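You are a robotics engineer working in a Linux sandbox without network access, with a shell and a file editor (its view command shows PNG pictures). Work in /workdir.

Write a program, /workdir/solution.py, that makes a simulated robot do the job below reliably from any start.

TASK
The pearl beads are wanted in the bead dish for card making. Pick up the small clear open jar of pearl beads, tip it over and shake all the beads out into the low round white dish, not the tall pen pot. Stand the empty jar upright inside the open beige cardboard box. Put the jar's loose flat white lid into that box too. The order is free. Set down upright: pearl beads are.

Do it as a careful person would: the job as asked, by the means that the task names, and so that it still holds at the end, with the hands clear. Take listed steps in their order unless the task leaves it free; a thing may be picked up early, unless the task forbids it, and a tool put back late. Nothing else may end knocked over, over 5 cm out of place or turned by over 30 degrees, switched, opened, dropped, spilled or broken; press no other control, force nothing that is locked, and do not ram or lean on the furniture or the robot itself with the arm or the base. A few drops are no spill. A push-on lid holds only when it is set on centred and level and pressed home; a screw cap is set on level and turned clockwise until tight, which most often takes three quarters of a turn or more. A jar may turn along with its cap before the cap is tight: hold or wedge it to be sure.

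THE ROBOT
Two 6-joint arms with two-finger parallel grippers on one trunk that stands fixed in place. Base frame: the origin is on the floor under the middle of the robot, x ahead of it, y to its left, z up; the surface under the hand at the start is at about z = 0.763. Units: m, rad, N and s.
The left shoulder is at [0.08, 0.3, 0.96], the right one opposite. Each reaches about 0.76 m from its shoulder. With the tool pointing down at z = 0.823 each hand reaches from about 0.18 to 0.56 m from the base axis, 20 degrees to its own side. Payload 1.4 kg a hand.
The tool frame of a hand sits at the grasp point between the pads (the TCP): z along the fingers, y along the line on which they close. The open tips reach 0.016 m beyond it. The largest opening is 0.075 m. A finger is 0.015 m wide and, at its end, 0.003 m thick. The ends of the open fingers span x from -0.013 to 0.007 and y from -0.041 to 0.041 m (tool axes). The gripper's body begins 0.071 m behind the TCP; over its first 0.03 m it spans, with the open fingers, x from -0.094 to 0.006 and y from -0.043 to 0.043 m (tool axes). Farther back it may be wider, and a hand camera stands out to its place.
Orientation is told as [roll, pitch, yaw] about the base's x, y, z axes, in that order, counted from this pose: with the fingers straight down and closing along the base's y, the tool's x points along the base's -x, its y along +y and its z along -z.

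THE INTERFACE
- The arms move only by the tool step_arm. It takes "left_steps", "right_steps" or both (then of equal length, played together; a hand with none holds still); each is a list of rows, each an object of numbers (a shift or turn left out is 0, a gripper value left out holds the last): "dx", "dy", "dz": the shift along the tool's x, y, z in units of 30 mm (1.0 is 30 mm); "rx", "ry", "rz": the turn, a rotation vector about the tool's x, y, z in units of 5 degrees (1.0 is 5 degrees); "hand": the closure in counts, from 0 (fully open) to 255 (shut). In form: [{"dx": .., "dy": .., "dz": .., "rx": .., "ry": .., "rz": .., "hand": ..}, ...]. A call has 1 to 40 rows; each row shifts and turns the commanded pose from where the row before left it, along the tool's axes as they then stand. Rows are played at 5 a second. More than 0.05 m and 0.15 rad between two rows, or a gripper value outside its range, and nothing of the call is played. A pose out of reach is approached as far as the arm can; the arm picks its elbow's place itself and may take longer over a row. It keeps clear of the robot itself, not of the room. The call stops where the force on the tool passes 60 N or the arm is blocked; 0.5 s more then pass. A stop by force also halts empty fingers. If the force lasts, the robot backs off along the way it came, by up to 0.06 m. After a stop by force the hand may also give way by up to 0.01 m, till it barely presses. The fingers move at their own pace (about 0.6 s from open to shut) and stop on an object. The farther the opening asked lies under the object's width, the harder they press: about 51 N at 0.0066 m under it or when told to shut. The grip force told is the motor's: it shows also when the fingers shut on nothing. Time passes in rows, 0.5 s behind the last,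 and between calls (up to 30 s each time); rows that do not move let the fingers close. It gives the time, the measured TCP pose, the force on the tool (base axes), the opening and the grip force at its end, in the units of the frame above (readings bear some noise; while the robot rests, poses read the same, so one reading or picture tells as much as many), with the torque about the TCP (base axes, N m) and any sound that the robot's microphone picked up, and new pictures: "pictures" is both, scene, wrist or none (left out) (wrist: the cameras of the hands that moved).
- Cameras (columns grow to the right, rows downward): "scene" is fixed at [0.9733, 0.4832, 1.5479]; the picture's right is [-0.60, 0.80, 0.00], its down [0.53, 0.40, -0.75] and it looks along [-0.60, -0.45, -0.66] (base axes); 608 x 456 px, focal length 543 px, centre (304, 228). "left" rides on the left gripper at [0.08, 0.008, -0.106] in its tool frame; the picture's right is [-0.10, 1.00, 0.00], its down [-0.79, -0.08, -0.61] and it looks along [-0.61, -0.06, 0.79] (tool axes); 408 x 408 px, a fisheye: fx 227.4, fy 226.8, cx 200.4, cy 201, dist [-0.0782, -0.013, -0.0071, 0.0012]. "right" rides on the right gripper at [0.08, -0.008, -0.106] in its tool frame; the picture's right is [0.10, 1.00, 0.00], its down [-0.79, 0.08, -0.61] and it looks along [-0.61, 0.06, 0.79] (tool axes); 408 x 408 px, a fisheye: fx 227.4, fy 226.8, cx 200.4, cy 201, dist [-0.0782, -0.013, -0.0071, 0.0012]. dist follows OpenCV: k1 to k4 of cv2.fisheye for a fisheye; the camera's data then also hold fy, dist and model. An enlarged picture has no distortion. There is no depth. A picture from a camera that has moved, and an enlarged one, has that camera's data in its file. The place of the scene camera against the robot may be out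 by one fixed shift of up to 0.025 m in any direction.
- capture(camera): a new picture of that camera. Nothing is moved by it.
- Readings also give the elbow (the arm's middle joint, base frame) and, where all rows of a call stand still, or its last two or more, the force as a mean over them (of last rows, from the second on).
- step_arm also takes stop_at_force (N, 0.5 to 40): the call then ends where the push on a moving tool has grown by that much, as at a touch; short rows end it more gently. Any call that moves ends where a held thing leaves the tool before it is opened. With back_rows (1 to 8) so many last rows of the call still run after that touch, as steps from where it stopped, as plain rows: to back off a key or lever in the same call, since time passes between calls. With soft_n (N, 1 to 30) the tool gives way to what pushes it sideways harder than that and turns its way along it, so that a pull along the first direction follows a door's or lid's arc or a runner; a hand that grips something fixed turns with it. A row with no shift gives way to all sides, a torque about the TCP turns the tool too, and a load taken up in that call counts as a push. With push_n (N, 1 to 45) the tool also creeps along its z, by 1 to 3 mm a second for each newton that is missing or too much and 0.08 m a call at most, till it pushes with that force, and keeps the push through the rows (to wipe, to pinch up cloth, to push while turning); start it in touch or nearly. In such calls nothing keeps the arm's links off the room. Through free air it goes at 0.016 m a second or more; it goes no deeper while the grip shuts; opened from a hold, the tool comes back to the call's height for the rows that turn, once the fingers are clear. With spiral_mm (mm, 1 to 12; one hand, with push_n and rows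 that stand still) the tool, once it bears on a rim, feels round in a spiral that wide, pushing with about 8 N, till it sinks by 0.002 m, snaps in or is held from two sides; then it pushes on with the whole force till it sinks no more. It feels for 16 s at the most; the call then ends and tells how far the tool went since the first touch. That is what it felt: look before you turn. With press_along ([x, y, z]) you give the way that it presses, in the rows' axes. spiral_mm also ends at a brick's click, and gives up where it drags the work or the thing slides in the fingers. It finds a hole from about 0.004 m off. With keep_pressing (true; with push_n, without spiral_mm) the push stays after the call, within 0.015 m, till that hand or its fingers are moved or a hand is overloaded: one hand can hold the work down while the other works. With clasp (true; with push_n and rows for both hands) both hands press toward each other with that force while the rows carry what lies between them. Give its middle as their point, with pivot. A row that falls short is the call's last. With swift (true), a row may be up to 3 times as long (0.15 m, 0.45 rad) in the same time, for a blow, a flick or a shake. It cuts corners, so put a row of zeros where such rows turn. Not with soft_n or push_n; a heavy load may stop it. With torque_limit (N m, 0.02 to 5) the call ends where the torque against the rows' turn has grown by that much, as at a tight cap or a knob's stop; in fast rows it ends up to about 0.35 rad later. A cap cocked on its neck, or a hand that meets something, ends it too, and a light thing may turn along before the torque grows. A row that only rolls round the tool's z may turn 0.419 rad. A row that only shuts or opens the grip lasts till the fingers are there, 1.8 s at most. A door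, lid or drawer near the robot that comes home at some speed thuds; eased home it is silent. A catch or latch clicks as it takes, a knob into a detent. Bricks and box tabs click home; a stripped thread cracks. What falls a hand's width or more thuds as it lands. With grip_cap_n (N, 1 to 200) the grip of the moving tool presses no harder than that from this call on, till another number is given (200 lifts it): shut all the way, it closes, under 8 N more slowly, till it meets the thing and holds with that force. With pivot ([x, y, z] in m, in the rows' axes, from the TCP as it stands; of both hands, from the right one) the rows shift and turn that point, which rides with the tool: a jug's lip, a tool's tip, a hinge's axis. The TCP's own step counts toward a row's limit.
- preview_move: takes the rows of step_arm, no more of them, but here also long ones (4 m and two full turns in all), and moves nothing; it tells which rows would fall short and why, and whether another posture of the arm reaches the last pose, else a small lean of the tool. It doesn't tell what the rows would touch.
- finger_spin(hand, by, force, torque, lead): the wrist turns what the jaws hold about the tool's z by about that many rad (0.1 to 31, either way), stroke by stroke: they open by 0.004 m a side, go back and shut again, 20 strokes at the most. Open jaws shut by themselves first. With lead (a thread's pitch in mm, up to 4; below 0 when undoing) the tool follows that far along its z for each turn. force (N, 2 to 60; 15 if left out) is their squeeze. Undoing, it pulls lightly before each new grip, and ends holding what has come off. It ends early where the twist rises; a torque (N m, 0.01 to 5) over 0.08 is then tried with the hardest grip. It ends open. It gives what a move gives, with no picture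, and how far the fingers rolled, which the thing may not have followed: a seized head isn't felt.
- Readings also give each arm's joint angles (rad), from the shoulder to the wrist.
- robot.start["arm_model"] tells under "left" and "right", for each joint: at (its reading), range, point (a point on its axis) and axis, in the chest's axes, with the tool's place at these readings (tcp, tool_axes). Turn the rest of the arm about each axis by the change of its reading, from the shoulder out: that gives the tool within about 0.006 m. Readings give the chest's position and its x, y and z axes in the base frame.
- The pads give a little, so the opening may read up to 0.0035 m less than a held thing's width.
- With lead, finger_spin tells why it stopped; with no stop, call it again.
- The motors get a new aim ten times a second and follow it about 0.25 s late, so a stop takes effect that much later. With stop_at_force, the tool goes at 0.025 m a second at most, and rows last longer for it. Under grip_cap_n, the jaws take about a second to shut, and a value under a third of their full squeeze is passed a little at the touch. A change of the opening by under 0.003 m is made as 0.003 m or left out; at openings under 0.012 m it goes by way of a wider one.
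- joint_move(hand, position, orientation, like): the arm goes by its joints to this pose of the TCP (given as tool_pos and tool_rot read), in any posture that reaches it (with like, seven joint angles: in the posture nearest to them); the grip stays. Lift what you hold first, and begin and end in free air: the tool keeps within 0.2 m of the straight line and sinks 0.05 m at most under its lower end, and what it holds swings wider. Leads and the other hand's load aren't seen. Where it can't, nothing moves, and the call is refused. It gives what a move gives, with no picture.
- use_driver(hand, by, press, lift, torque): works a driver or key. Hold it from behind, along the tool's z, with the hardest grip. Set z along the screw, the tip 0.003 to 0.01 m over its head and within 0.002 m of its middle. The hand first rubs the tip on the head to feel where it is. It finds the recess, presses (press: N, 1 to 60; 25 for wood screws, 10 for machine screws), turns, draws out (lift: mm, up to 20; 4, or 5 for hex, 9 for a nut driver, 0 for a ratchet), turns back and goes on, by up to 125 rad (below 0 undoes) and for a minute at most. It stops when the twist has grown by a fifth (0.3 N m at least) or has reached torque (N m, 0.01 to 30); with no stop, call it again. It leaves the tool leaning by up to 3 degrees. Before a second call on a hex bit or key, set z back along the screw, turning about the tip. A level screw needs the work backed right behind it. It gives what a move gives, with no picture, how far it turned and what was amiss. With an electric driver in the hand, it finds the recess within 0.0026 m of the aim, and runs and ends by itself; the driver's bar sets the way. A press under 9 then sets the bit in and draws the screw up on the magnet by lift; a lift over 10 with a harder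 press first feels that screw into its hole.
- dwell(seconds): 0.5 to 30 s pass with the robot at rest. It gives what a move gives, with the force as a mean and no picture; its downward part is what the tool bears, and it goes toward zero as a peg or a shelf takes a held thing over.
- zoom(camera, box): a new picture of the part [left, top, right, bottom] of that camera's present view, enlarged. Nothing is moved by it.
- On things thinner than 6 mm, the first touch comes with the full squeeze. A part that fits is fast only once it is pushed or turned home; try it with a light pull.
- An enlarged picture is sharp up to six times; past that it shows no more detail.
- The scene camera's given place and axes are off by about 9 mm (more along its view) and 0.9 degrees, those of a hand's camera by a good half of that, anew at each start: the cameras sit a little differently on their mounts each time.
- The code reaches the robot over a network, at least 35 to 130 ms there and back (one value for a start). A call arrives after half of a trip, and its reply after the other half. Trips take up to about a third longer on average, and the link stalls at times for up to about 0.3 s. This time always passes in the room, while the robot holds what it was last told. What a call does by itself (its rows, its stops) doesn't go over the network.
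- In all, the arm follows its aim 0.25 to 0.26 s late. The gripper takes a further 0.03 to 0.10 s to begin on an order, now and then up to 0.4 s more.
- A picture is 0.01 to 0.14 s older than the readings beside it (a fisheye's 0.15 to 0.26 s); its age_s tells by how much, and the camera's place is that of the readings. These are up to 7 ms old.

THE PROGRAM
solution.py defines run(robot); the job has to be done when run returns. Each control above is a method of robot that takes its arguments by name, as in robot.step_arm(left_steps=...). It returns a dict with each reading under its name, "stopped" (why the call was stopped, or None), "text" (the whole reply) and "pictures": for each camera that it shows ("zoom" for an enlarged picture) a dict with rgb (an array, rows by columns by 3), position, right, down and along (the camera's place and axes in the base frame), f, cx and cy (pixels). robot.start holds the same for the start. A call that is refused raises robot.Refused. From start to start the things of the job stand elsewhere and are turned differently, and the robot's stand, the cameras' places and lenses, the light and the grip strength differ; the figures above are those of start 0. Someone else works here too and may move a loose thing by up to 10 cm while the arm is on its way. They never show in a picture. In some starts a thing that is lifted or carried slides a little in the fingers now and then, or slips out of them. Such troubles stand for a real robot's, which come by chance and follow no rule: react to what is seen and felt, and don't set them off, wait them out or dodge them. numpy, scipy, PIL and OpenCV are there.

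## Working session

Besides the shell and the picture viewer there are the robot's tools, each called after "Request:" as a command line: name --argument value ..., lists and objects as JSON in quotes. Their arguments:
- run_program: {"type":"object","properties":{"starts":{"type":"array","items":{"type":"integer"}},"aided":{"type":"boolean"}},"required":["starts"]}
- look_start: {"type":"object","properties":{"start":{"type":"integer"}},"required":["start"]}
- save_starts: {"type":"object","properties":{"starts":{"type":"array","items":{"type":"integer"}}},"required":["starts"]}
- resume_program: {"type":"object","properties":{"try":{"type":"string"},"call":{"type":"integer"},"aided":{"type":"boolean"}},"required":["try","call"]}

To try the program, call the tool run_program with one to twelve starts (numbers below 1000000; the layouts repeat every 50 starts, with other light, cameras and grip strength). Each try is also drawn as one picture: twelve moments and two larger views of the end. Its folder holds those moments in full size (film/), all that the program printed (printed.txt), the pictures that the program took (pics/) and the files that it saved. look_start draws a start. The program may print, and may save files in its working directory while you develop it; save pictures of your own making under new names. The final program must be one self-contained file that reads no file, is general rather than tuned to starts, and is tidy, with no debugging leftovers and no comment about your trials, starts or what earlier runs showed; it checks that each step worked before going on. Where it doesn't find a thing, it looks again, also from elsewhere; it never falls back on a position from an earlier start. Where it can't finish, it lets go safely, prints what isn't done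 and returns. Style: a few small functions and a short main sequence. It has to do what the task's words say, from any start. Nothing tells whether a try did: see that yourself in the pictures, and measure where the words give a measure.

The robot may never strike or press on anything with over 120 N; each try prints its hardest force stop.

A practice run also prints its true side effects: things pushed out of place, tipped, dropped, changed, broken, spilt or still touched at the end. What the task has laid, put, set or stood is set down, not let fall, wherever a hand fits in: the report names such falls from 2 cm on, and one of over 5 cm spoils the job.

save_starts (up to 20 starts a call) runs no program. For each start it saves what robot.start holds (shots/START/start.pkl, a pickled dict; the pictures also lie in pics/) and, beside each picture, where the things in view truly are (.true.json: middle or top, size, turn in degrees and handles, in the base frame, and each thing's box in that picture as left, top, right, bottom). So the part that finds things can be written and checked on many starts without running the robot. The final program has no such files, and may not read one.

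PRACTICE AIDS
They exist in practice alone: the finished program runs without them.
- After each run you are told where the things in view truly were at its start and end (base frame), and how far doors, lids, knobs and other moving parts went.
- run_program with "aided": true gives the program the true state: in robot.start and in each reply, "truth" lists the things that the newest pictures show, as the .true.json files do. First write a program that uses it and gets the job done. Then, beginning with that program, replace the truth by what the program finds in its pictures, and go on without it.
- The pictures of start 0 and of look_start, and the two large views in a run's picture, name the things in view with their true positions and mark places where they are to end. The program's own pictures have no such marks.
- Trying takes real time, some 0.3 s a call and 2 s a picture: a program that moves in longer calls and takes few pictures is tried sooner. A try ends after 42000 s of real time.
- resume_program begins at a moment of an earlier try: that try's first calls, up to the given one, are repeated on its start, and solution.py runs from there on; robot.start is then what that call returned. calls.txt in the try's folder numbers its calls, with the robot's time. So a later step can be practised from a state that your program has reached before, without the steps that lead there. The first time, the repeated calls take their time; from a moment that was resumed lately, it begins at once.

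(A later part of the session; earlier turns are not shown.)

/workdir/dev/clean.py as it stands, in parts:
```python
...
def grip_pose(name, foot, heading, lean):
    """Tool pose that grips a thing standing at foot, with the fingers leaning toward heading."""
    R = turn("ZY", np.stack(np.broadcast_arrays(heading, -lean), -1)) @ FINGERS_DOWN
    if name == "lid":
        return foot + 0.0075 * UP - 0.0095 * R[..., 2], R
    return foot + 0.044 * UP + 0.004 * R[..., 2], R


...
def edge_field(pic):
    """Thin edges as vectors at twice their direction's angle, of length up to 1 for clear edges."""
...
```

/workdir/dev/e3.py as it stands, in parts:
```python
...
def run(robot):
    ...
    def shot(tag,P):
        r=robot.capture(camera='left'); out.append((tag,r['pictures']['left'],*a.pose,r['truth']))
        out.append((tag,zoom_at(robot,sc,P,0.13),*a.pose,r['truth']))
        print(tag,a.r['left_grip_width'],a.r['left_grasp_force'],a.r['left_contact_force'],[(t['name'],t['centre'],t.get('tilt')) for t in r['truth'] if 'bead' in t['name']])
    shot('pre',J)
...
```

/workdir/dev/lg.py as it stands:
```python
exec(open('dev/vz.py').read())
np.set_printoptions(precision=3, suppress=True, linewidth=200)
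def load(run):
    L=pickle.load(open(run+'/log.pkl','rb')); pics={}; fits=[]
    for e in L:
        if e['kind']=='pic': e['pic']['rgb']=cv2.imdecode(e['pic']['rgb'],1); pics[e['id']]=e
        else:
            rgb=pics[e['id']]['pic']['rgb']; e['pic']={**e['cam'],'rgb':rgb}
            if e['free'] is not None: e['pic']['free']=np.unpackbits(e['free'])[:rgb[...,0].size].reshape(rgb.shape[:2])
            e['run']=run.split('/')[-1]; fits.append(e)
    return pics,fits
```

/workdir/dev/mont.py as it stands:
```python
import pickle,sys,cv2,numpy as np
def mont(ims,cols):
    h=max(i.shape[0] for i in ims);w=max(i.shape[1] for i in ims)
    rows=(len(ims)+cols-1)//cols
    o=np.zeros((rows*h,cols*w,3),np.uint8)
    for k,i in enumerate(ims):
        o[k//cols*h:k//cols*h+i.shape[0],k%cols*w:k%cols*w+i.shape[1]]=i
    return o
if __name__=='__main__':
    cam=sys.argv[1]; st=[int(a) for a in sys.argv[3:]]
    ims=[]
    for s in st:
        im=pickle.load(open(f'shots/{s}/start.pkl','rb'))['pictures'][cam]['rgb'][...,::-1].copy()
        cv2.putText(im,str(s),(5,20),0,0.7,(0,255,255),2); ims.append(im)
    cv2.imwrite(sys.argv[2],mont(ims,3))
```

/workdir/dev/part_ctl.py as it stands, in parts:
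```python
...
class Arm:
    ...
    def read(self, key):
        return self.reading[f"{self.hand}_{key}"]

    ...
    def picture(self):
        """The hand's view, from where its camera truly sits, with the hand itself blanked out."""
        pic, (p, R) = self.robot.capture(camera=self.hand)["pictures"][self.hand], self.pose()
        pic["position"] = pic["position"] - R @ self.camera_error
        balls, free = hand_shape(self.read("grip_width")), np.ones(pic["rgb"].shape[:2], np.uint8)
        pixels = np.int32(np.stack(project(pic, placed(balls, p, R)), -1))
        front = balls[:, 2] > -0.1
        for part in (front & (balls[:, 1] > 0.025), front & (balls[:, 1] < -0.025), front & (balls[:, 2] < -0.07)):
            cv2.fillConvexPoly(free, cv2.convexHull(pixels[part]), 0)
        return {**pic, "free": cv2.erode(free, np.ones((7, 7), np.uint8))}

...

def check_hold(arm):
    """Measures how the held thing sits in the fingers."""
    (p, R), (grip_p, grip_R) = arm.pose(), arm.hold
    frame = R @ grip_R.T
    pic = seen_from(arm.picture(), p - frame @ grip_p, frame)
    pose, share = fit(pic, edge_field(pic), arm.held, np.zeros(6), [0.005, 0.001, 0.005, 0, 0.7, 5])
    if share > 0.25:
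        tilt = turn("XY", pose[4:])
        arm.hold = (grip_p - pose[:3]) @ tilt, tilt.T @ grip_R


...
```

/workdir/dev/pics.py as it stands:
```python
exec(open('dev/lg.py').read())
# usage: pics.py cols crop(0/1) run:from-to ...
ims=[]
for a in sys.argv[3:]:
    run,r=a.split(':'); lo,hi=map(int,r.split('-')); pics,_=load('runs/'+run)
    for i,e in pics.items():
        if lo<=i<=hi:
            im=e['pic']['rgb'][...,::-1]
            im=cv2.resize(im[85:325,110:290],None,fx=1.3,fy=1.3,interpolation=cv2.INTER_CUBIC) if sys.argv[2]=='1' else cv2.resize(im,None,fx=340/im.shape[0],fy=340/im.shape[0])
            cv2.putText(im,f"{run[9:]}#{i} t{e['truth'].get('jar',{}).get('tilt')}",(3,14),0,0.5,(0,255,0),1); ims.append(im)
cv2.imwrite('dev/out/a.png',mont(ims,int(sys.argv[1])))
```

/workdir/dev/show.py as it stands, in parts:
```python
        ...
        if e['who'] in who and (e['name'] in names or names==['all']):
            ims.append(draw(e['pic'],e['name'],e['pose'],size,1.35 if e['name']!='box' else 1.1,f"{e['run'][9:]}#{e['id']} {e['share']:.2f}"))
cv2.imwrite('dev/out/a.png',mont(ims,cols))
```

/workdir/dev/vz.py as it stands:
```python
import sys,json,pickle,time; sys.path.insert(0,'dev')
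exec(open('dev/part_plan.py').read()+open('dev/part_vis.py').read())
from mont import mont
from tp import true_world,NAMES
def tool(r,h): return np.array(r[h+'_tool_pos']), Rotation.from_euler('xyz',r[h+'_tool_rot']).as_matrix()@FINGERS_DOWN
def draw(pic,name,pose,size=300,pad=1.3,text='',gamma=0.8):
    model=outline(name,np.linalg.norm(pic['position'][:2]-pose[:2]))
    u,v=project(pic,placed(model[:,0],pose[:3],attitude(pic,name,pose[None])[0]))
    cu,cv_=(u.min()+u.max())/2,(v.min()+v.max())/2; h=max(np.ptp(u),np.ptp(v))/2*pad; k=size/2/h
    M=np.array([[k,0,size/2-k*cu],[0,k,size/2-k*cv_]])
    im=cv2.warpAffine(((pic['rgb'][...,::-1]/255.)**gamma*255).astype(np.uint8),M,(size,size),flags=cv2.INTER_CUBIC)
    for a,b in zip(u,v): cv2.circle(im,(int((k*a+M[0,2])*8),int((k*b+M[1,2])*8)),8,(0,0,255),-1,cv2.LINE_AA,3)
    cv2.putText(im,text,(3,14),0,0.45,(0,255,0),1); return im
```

View /workdir/dev/out/a.png

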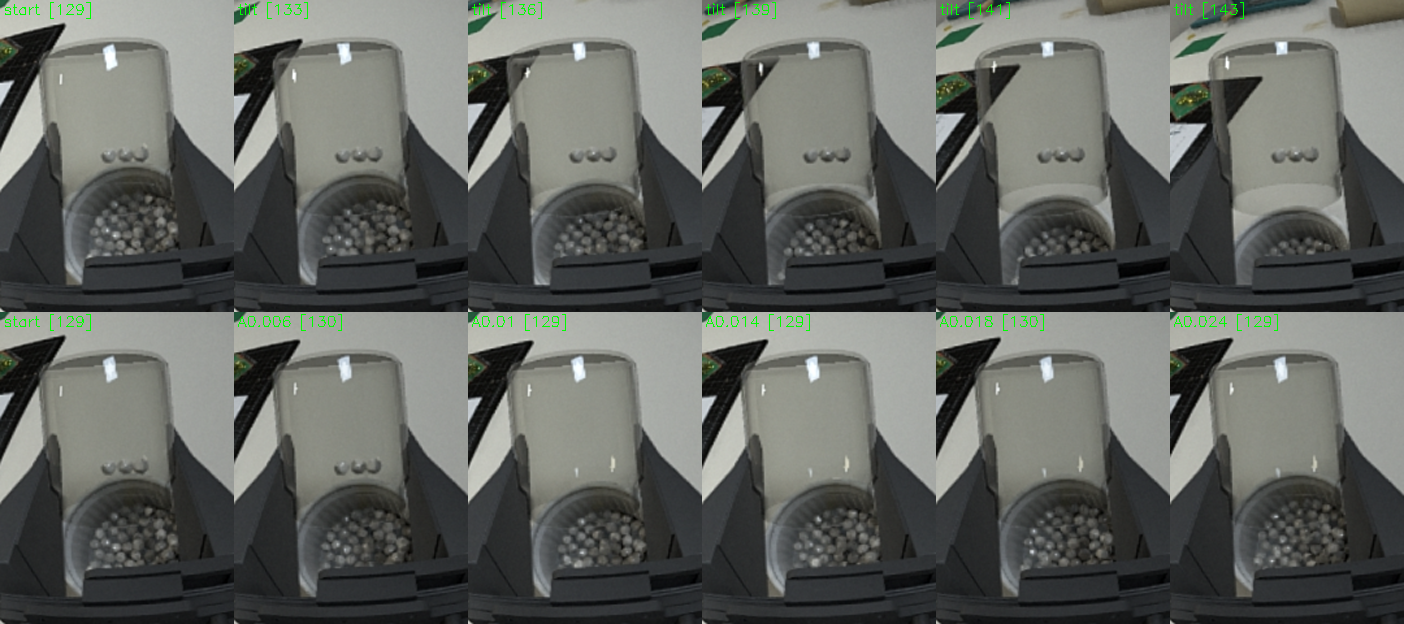

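```bash
cd /workdir; cat dev/tp.py; ls shots/0 shots/0/pics; python - <<'E'
import json,glob,collections,numpy as np
T=collections.defaultdict(dict)
for s in range(40):
    for f in glob.glob(f'shots/{s}/pics/*.true.json'):
        d=json.load(open(f)); d=d if isinstance(d,list) else d.get('things',d)
        for t in d: T[t['name']][s]=t
for n,v in T.items():
    t=next(iter(v.values())); c=np.array([x.get('centre',x.get('top',[0,0,0])) for x in v.values()])
    print(n,len(v),t.get('size'),c.min(0),c.max(0))
print(T['pearl beads jar'][0])
E
```

```text
import sys,json,time; sys.path.insert(0,'dev')
from part_plan import *
NAMES={'pearl beads jar':'jar','bead dish':'dish','jar lid':'lid','card box':'box'}
def true_world(s):
    W={}
    for c in ['scene','left','right']:
        for t in json.load(open(f'shots/{s}/pics/000_{c}.true.json'))['things']:
            if 'centre' in t and t['name'] in NAMES: W[NAMES[t['name']]]=np.array([*t['centre'][:2],t['foot_top_z'][0],t['yaw']])
    return W
if __name__=='__main__':
  for s in range(40):
    W=true_world(s); t0=time.time(); o=f'{s:2d} lid:'
    spots,rb=rate_box('lid',W); best=None
    for h in BASES:
        m,_=rate_grips(h,'lid',[W['lid']],W); c=np.minimum(m,rb[h][0])-2e-5*LEANS; i,j=np.unravel_index(c.argmax(),c.shape)
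        o+=f' {h[0]} {c.max()*1000:4.0f}@{LEANS[j]:2d} (pick {m.max()*1000:3.0f} put {rb[h][0].max()*1000:3.0f})'
        if best is None or rb[h][0].max()>best[0]: best=(rb[h][0].max(),spots[rb[h][0].max(1).argmax()])
    W['lid']=np.array([*best[1],0]); o+=' | jar'
    spots,rb=rate_box('jar',W)
    for h in BASES:
        m,_=rate_grips(h,'jar',[W['jar']],W)
        hold=grip_pose('jar',np.zeros(3),0,57); pm,tw,sp=plan_pour(h,W,hold)
        o+=f' {h[0]} pick {np.round(m[0,-4:]*1000).astype(int)} pour {pm*1000:3.0f} {tw:3d} {(sp+180)%360-180:4.0f} put57 {rb[h][0][:,-2].max()*1000:3.0f} put {rb[h][0].max()*1000:3.0f}'
    print(o,'%.1fs'%(time.time()-t0))
shots/0:
pics
start.pkl

shots/0/pics:
000_left.json
000_left.png
000_left.true.json
000_right.json
000_right.png
000_right.true.json
000_scene.json
000_scene.png
000_scene.true.json
pearl beads jar 40 [0.058, 0.058, 0.066] [ 0.416 -0.296  0.782] [0.728 0.175 0.801]
bead dish 40 [0.09, 0.088, 0.046] [ 0.307 -0.035  0.772] [0.628 0.389 0.791]
card box 40 [0.15, 0.215, 0.06] [ 0.273 -0.495  0.779] [0.708 0.01  0.798]
jar lid 40 [0.059, 0.059, 0.012] [ 0.401 -0.176  0.755] [0.513 0.196 0.774]
cover of the winter card 39 None [ 0.672 -0.219  0.753] [0.812 0.409 0.772]
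paper sheet 34 None [0.577 0.444 0.751] [0.769 0.67  0.77 ]
craft mat 30 [0.457, 0.305, 0.003] [ 0.722 -0.237  0.751] [0.82  0.435 0.77 ]
gift tag 30 [0.09, 0.106, 0.01] [ 0.739 -0.355  0.759] [0.835 0.502 0.779]
press cover plate 29 None [ 0.712 -0.512  0.791] [ 0.835 -0.259  0.811]
press bed 26 None [ 0.715 -0.511  0.784] [ 0.827 -0.258  0.803]
winter card 1 [0.178, 0.127, 0.0] [0.707 0.328 0.758] [0.707 0.328 0.758]
{'name': 'pearl beads jar', 'centre': [0.635, 0.046, 0.796], 'size': [0.058, 0.058, 0.066], 'yaw': -95.0, 'tilt': 0, 'foot_top_z': [0.763, 0.829], 'box': [61, 246, 95, 292]}
```

```bash
cd /workdir; cat > dev/q1.py <<'E'
exec(open('dev/lg.py').read())
for run in sys.argv[1:]:
    pics,fits=load(run); print(run)
    gp,gR=grip_pose('jar',np.zeros(3),0,57)
    for i,e in pics.items():
        if 'dist' not in e['pic']: continue
        r=e['reading']
        if r['left_grip_width']>0.06: continue
        p,R=tool(r,'left'); F=R@gR.T; foot=p-F@gp; c=foot+0.033*F[:,2]; t=e['truth']['jar']
        print(i,'tilt bel %.0f true'%np.degrees(np.arccos(F[2,2])),t['tilt'],'bel-true centre',np.round((c-t['centre'])*1000),'dish',e['truth']['dish']['centre'],'jar-dish',np.round(np.subtract(t['centre'],e['truth']['dish']['centre'])*1000))
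E
python dev/q1.py runs/006_start0 runs/006_start1 runs/006_start3
```

```text
runs/006_start0
58 tilt bel 0 true 0 bel-true centre [ 4. -2. -9.] dish [0.475, 0.37, 0.786] jar-dish [ 160. -324.   10.]
62 tilt bel 0 true 3 bel-true centre [  2.  -6. -11.] dish [0.475, 0.37, 0.786] jar-dish [ -2.  46. 117.]
63 tilt bel 0 true 3 bel-true centre [  2.  -6. -11.] dish [0.475, 0.37, 0.786] jar-dish [ -2.  46. 117.]
67 tilt bel 70 true 68 bel-true centre [ 3.  2. -2.] dish [0.475, 0.37, 0.786] jar-dish [-12.  52.  60.]
68 tilt bel 70 true 68 bel-true centre [ 3.  2. -2.] dish [0.475, 0.37, 0.786] jar-dish [-12.  52.  60.]
69 tilt bel 70 true 68 bel-true centre [ 3.  2. -2.] dish [0.475, 0.37, 0.786] jar-dish [-12.  52.  60.]
74 tilt bel 90 true 88 bel-true centre [4. 1. 1.] dish [0.475, 0.37, 0.786] jar-dish [ 2. 48. 59.]
77 tilt bel 101 true 98 bel-true centre [5. 0. 3.] dish [0.475, 0.37, 0.786] jar-dish [-1. 43. 57.]
80 tilt bel 110 true 108 bel-true centre [ 6. -1.  5.] dish [0.476, 0.371, 0.786] jar-dish [-1. 38. 65.]
83 tilt bel 120 true 118 bel-true centre [ 7. -3.  7.] dish [0.477, 0.373, 0.786] jar-dish [-1. 31. 77.]
86 tilt bel 131 true 128 bel-true centre [ 8. -5.  9.] dish [0.482, 0.38, 0.786] jar-dish [-6. 18. 82.]
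88 tilt bel 131 true 128 bel-true centre [ 9. -5.  8.] dish [0.482, 0.38, 0.786] jar-dish [-10.  18.  81.]
90 tilt bel 61 true 59 bel-true centre [ 2.  3. -5.] dish [0.485, 0.376, 0.786] jar-dish [-10.  46.  55.]
95 tilt bel 1 true 1 bel-true centre [  7.  -1. -11.] dish [0.485, 0.375, 0.786] jar-dish [ -83. -253.  111.]
runs/006_start1
55 tilt bel 0 true 0 bel-true centre [-1. -6.  8.] dish [0.56, 0.281, 0.775] jar-dish [ -54. -319.   10.]
60 tilt bel 3 true 2 bel-true centre [1. 0. 4.] dish [0.56, 0.281, 0.775] jar-dish [  4.  22. 124.]
61 tilt bel 3 true 2 bel-true centre [1. 0. 4.] dish [0.56, 0.281, 0.775] jar-dish [  4.  22. 124.]
65 tilt bel 72 true 71 bel-true centre [ 1. -2. -2.] dish [0.56, 0.281, 0.775] jar-dish [ 6. 59. 72.]
66 tilt bel 72 true 71 bel-true centre [ 1. -2. -2.] dish [0.56, 0.281, 0.775] jar-dish [ 6. 59. 72.]
67 tilt bel 72 true 71 bel-true centre [ 1. -2. -2.] dish [0.56, 0.281, 0.775] jar-dish [ 6. 59. 72.]
72 tilt bel 93 true 92 bel-true centre [ 0. -0. -3.] dish [0.56, 0.281, 0.775] jar-dish [ 9. 49. 85.]
75 tilt bel 103 true 103 bel-true centre [-0. -0. -4.] dish [0.56, 0.281, 0.775] jar-dish [ 4. 45. 84.]
78 tilt bel 113 true 113 bel-true centre [-1.  2. -4.] dish [0.56, 0.281, 0.775] jar-dish [ 7. 37. 98.]
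81 tilt bel 123 true 122 bel-true centre [-1.  2. -4.] dish [0.56, 0.281, 0.775] jar-dish [  7.  30. 111.]
84 tilt bel 133 true 133 bel-true centre [-2.  3. -4.] dish [0.56, 0.281, 0.775] jar-dish [  7.  22. 119.]
86 tilt bel 133 true 133 bel-true centre [-3.  4. -3.] dish [0.56, 0.281, 0.775] jar-dish [  7.  22. 115.]
88 tilt bel 64 true 63 bel-true centre [ 1. -0. -1.] dish [0.56, 0.281, 0.775] jar-dish [ 1. 55. 70.]
92 tilt bel 4 true 4 bel-true centre [ 2. -6.  6.] dish [0.56, 0.281, 0.775] jar-dish [ -95. -211.   98.]
runs/006_start3
61 tilt bel 0 true 0 bel-true centre [  7.   2. -12.] dish [0.486, 0.37, 0.781] jar-dish [ 120. -254.   10.]
65 tilt bel 2 true 5 bel-true centre [ 2.  8. -3.] dish [0.486, 0.37, 0.781] jar-dish [ 10. -45. 112.]
66 tilt bel 2 true 5 bel-true centre [ 2.  8. -3.] dish [0.486, 0.37, 0.781] jar-dish [ 10. -45. 112.]
70 tilt bel 67 true 69 bel-true centre [ 2. -1. -6.] dish [0.486, 0.37, 0.781] jar-dish [  4. -50.  66.]
71 tilt bel 67 true 69 bel-true centre [ 2. -1. -6.] dish [0.486, 0.37, 0.781] jar-dish [  4. -50.  66.]
72 tilt bel 67 true 69 bel-true centre [ 2. -1. -6.] dish [0.486, 0.37, 0.781] jar-dish [  4. -50.  66.]
77 tilt bel 87 true 89 bel-true centre [ 4. -1. -4.] dish [0.486, 0.37, 0.781] jar-dish [  0. -52.  72.]
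80 tilt bel 97 true 99 bel-true centre [ 7. -2. -3.] dish [0.486, 0.37, 0.781] jar-dish [ -1. -46.  74.]
83 tilt bel 107 true 109 bel-true centre [ 8. -2. -1.] dish [0.486, 0.37, 0.781] jar-dish [ -4. -40.  76.]
86 tilt bel 117 true 119 bel-true centre [ 9. -1.  0.] dish [0.486, 0.37, 0.781] jar-dish [ -5. -35.  81.]
89 tilt bel 128 true 129 bel-true centre [12.  0.  2.] dish [0.486, 0.37, 0.781] jar-dish [ -9. -30.  86.]
91 tilt bel 128 true 129 bel-true centre [11.  0.  2.] dish [0.486, 0.37, 0.781] jar-dish [ -9. -29.  86.]
93 tilt bel 58 true 61 bel-true centre [ 1. -2. -6.] dish [0.486, 0.37, 0.781] jar-dish [  3. -57.  69.]
98 tilt bel 3 true 3 bel-true centre [  9.   3. -12.] dish [0.486, 0.37, 0.781] jar-dish [ -53. -239.  130.]
```

```bash
cd /workdir; python - <<'E'
import pickle,cv2,sys; sys.path.insert(0,'dev')
from mont import mont
ims=[]
for s in [1,3,7,12,18,24,27,34,36]:
    im=pickle.load(open(f'shots/{s}/start.pkl','rb'))['pictures']['scene']['rgb'][...,::-1].copy()
    cv2.putText(im,str(s),(5,20),0,0.7,(0,255,255),2); ims.append(cv2.resize(im,None,fx=0.85,fy=0.85,interpolation=cv2.INTER_AREA))
cv2.imwrite('dev/out/b.png',mont(ims,3))
E
python dev/pics.py 6 0 006_start0:63-63 006_start0:69-80 006_start0:86-86 006_start3:66-66 006_start3:72-83 006_start3:89-89
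```

```text
(no output)
```

View /workdir/dev/out/b.png

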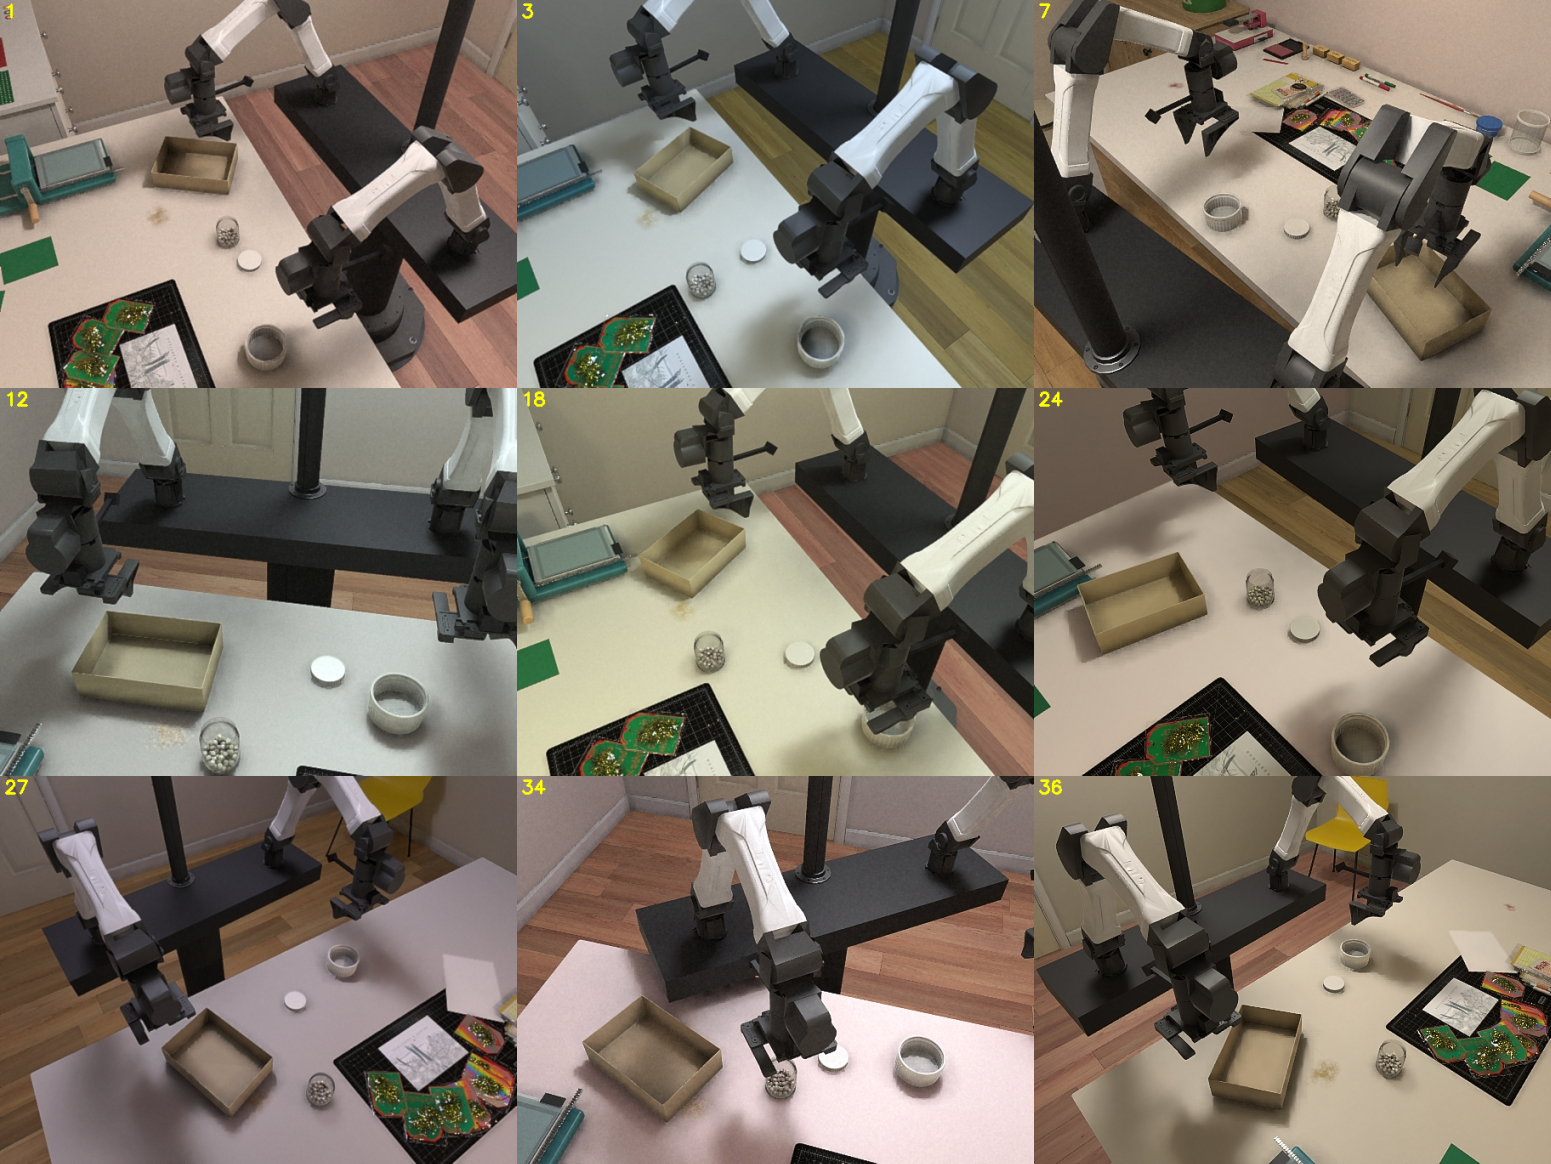

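View /workdir/dev/out/a.png

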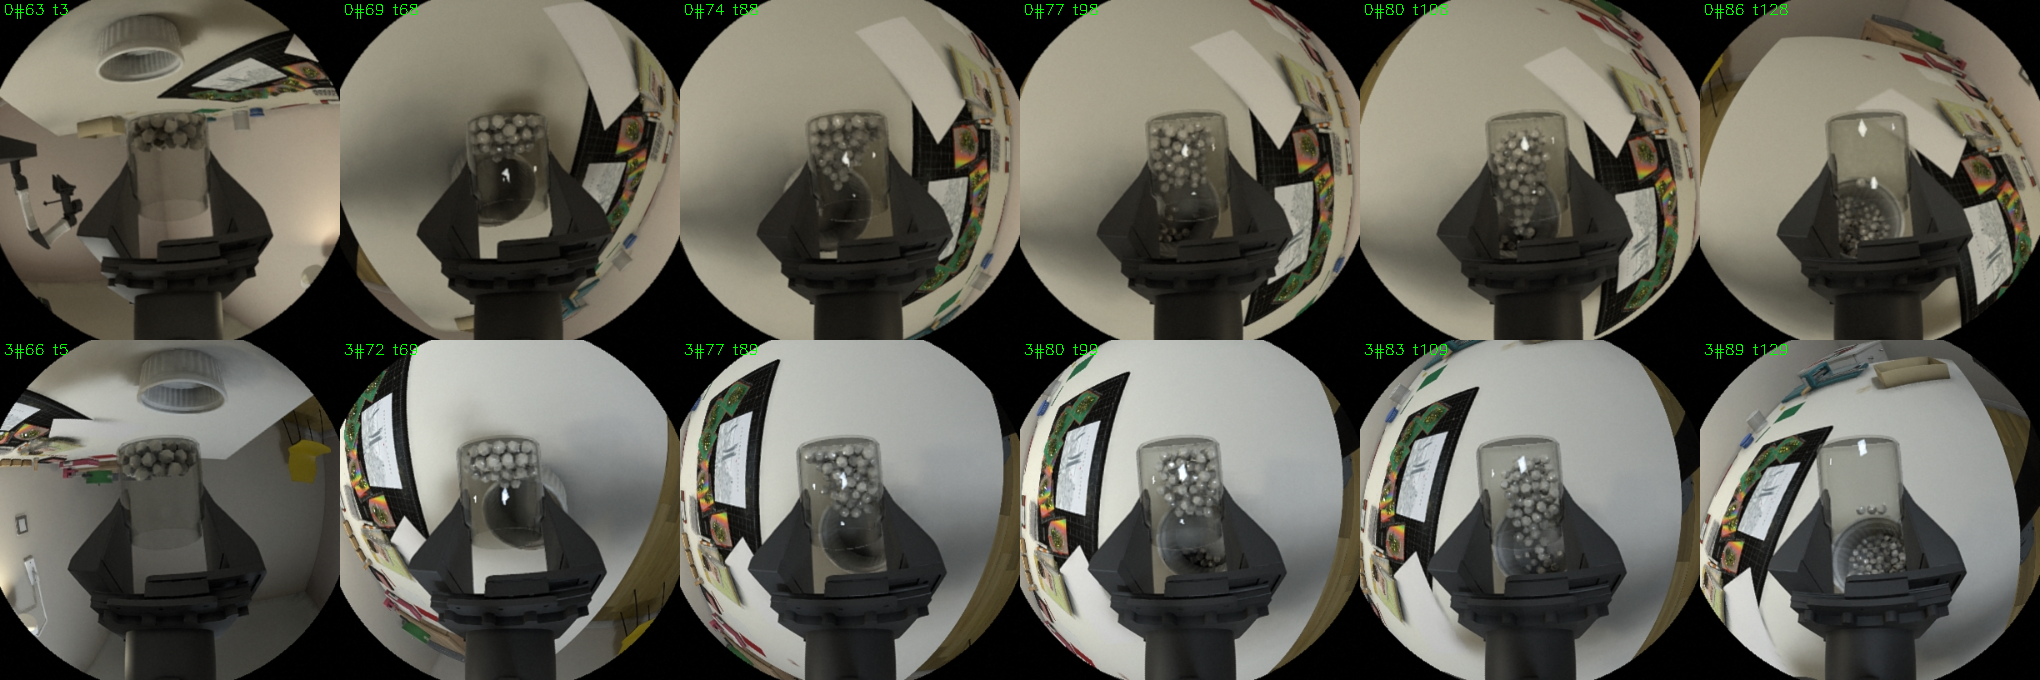

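```bash
cd /workdir; cat > dev/q2.py <<'E'
exec(open('dev/lg.py').read())
ims=[]
for run in sys.argv[1:]:
    for e in load(run)[1]:
        if e['who']=='check_hold' and e['name']=='jar':
            print(e['run'],e['id'],round(e['share'],2),np.round(e['pose'][:3]*1000,1),np.round(e['pose'][4:],1), np.round(e['pic']['position']*1000))
            if len(ims)<20:
                ims.append(draw(e['pic'],'jar',e['pose'],300,1.3,f"{e['run'][9:]}#{e['id']} {e['share']:.2f}",0.6))
                f=np.linalg.norm(edge_field(e['pic']),axis=2); ims.append(draw({**e['pic'],'rgb':np.dstack([np.uint8(255*f)]*3)},'jar',e['pose'],300,1.3))
cv2.imwrite('dev/out/a.png',mont(ims,6))
E
python dev/q2.py runs/006_start0 runs/006_start1 runs/006_start3
```

```text
006_start0 58 0.36 [-0.7  0.   0.9] [0.7 0.4] [-136.    6.   27.]
006_start0 62 0.36 [-0.4  0.2  0.4] [-0.2  0.1] [-135.    7.   24.]
006_start0 67 0.35 [-0.2 -1.   0.1] [-0.3 -0.3] [-135.    5.   24.]
006_start0 95 0.33 [-0.4  0.2  0.3] [0.3 0.6] [-135.    7.   25.]
006_start0 118 0.37 [ 1.2  1.4 -0.7] [-0.4 -4.4] [-122.  -11.  103.]
006_start0 124 0.34 [0.7 0.1 1.8] [ 0.1 -6.8] [-115.  -13.  112.]
006_start1 55 0.41 [ 0.4 -0.7  0.3] [-0.6 -2.2] [-131.    2.   36.]
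006_start1 60 0.4 [-0.1  0.8  0.4] [-0.2  0.6] [-130.    1.   40.]
006_start1 65 0.4 [ 2.1  0.4 -0.1] [ 0.2 -1.4] [-130.    1.   39.]
006_start1 92 0.42 [-1.8 -0.8  0.4] [0.  1.2] [-131.    1.   42.]
006_start1 121 0.39 [-2.6  1.1  0.5] [0.4 3.9] [-121.   -2.   99.]
006_start1 126 0.35 [  1.8   0.4 -10. ] [ 0.4 -0.5] [-125.   -3.   90.]
006_start3 61 0.38 [-2.5  0.   0.6] [0.1 2.7] [-133.   11.   34.]
006_start3 65 0.35 [-0.1 -0.4  0.7] [-0.1 -0.3] [-132.   10.   27.]
006_start3 70 0.42 [ 1.2 -0.5 -0.4] [ 0.2 -0.3] [-132.   11.   27.]
006_start3 98 0.38 [-1.5  0.6 -0.2] [0.2 0.4] [-133.   12.   28.]
006_start3 121 0.43 [-5.1 -1.   3.2] [ 0.3 -3.2] [-131.  -10.   88.]
006_start3 126 0.39 [ 0.4  0.2 -0.6] [0.2 1. ] [-121.   -8.   91.]
```

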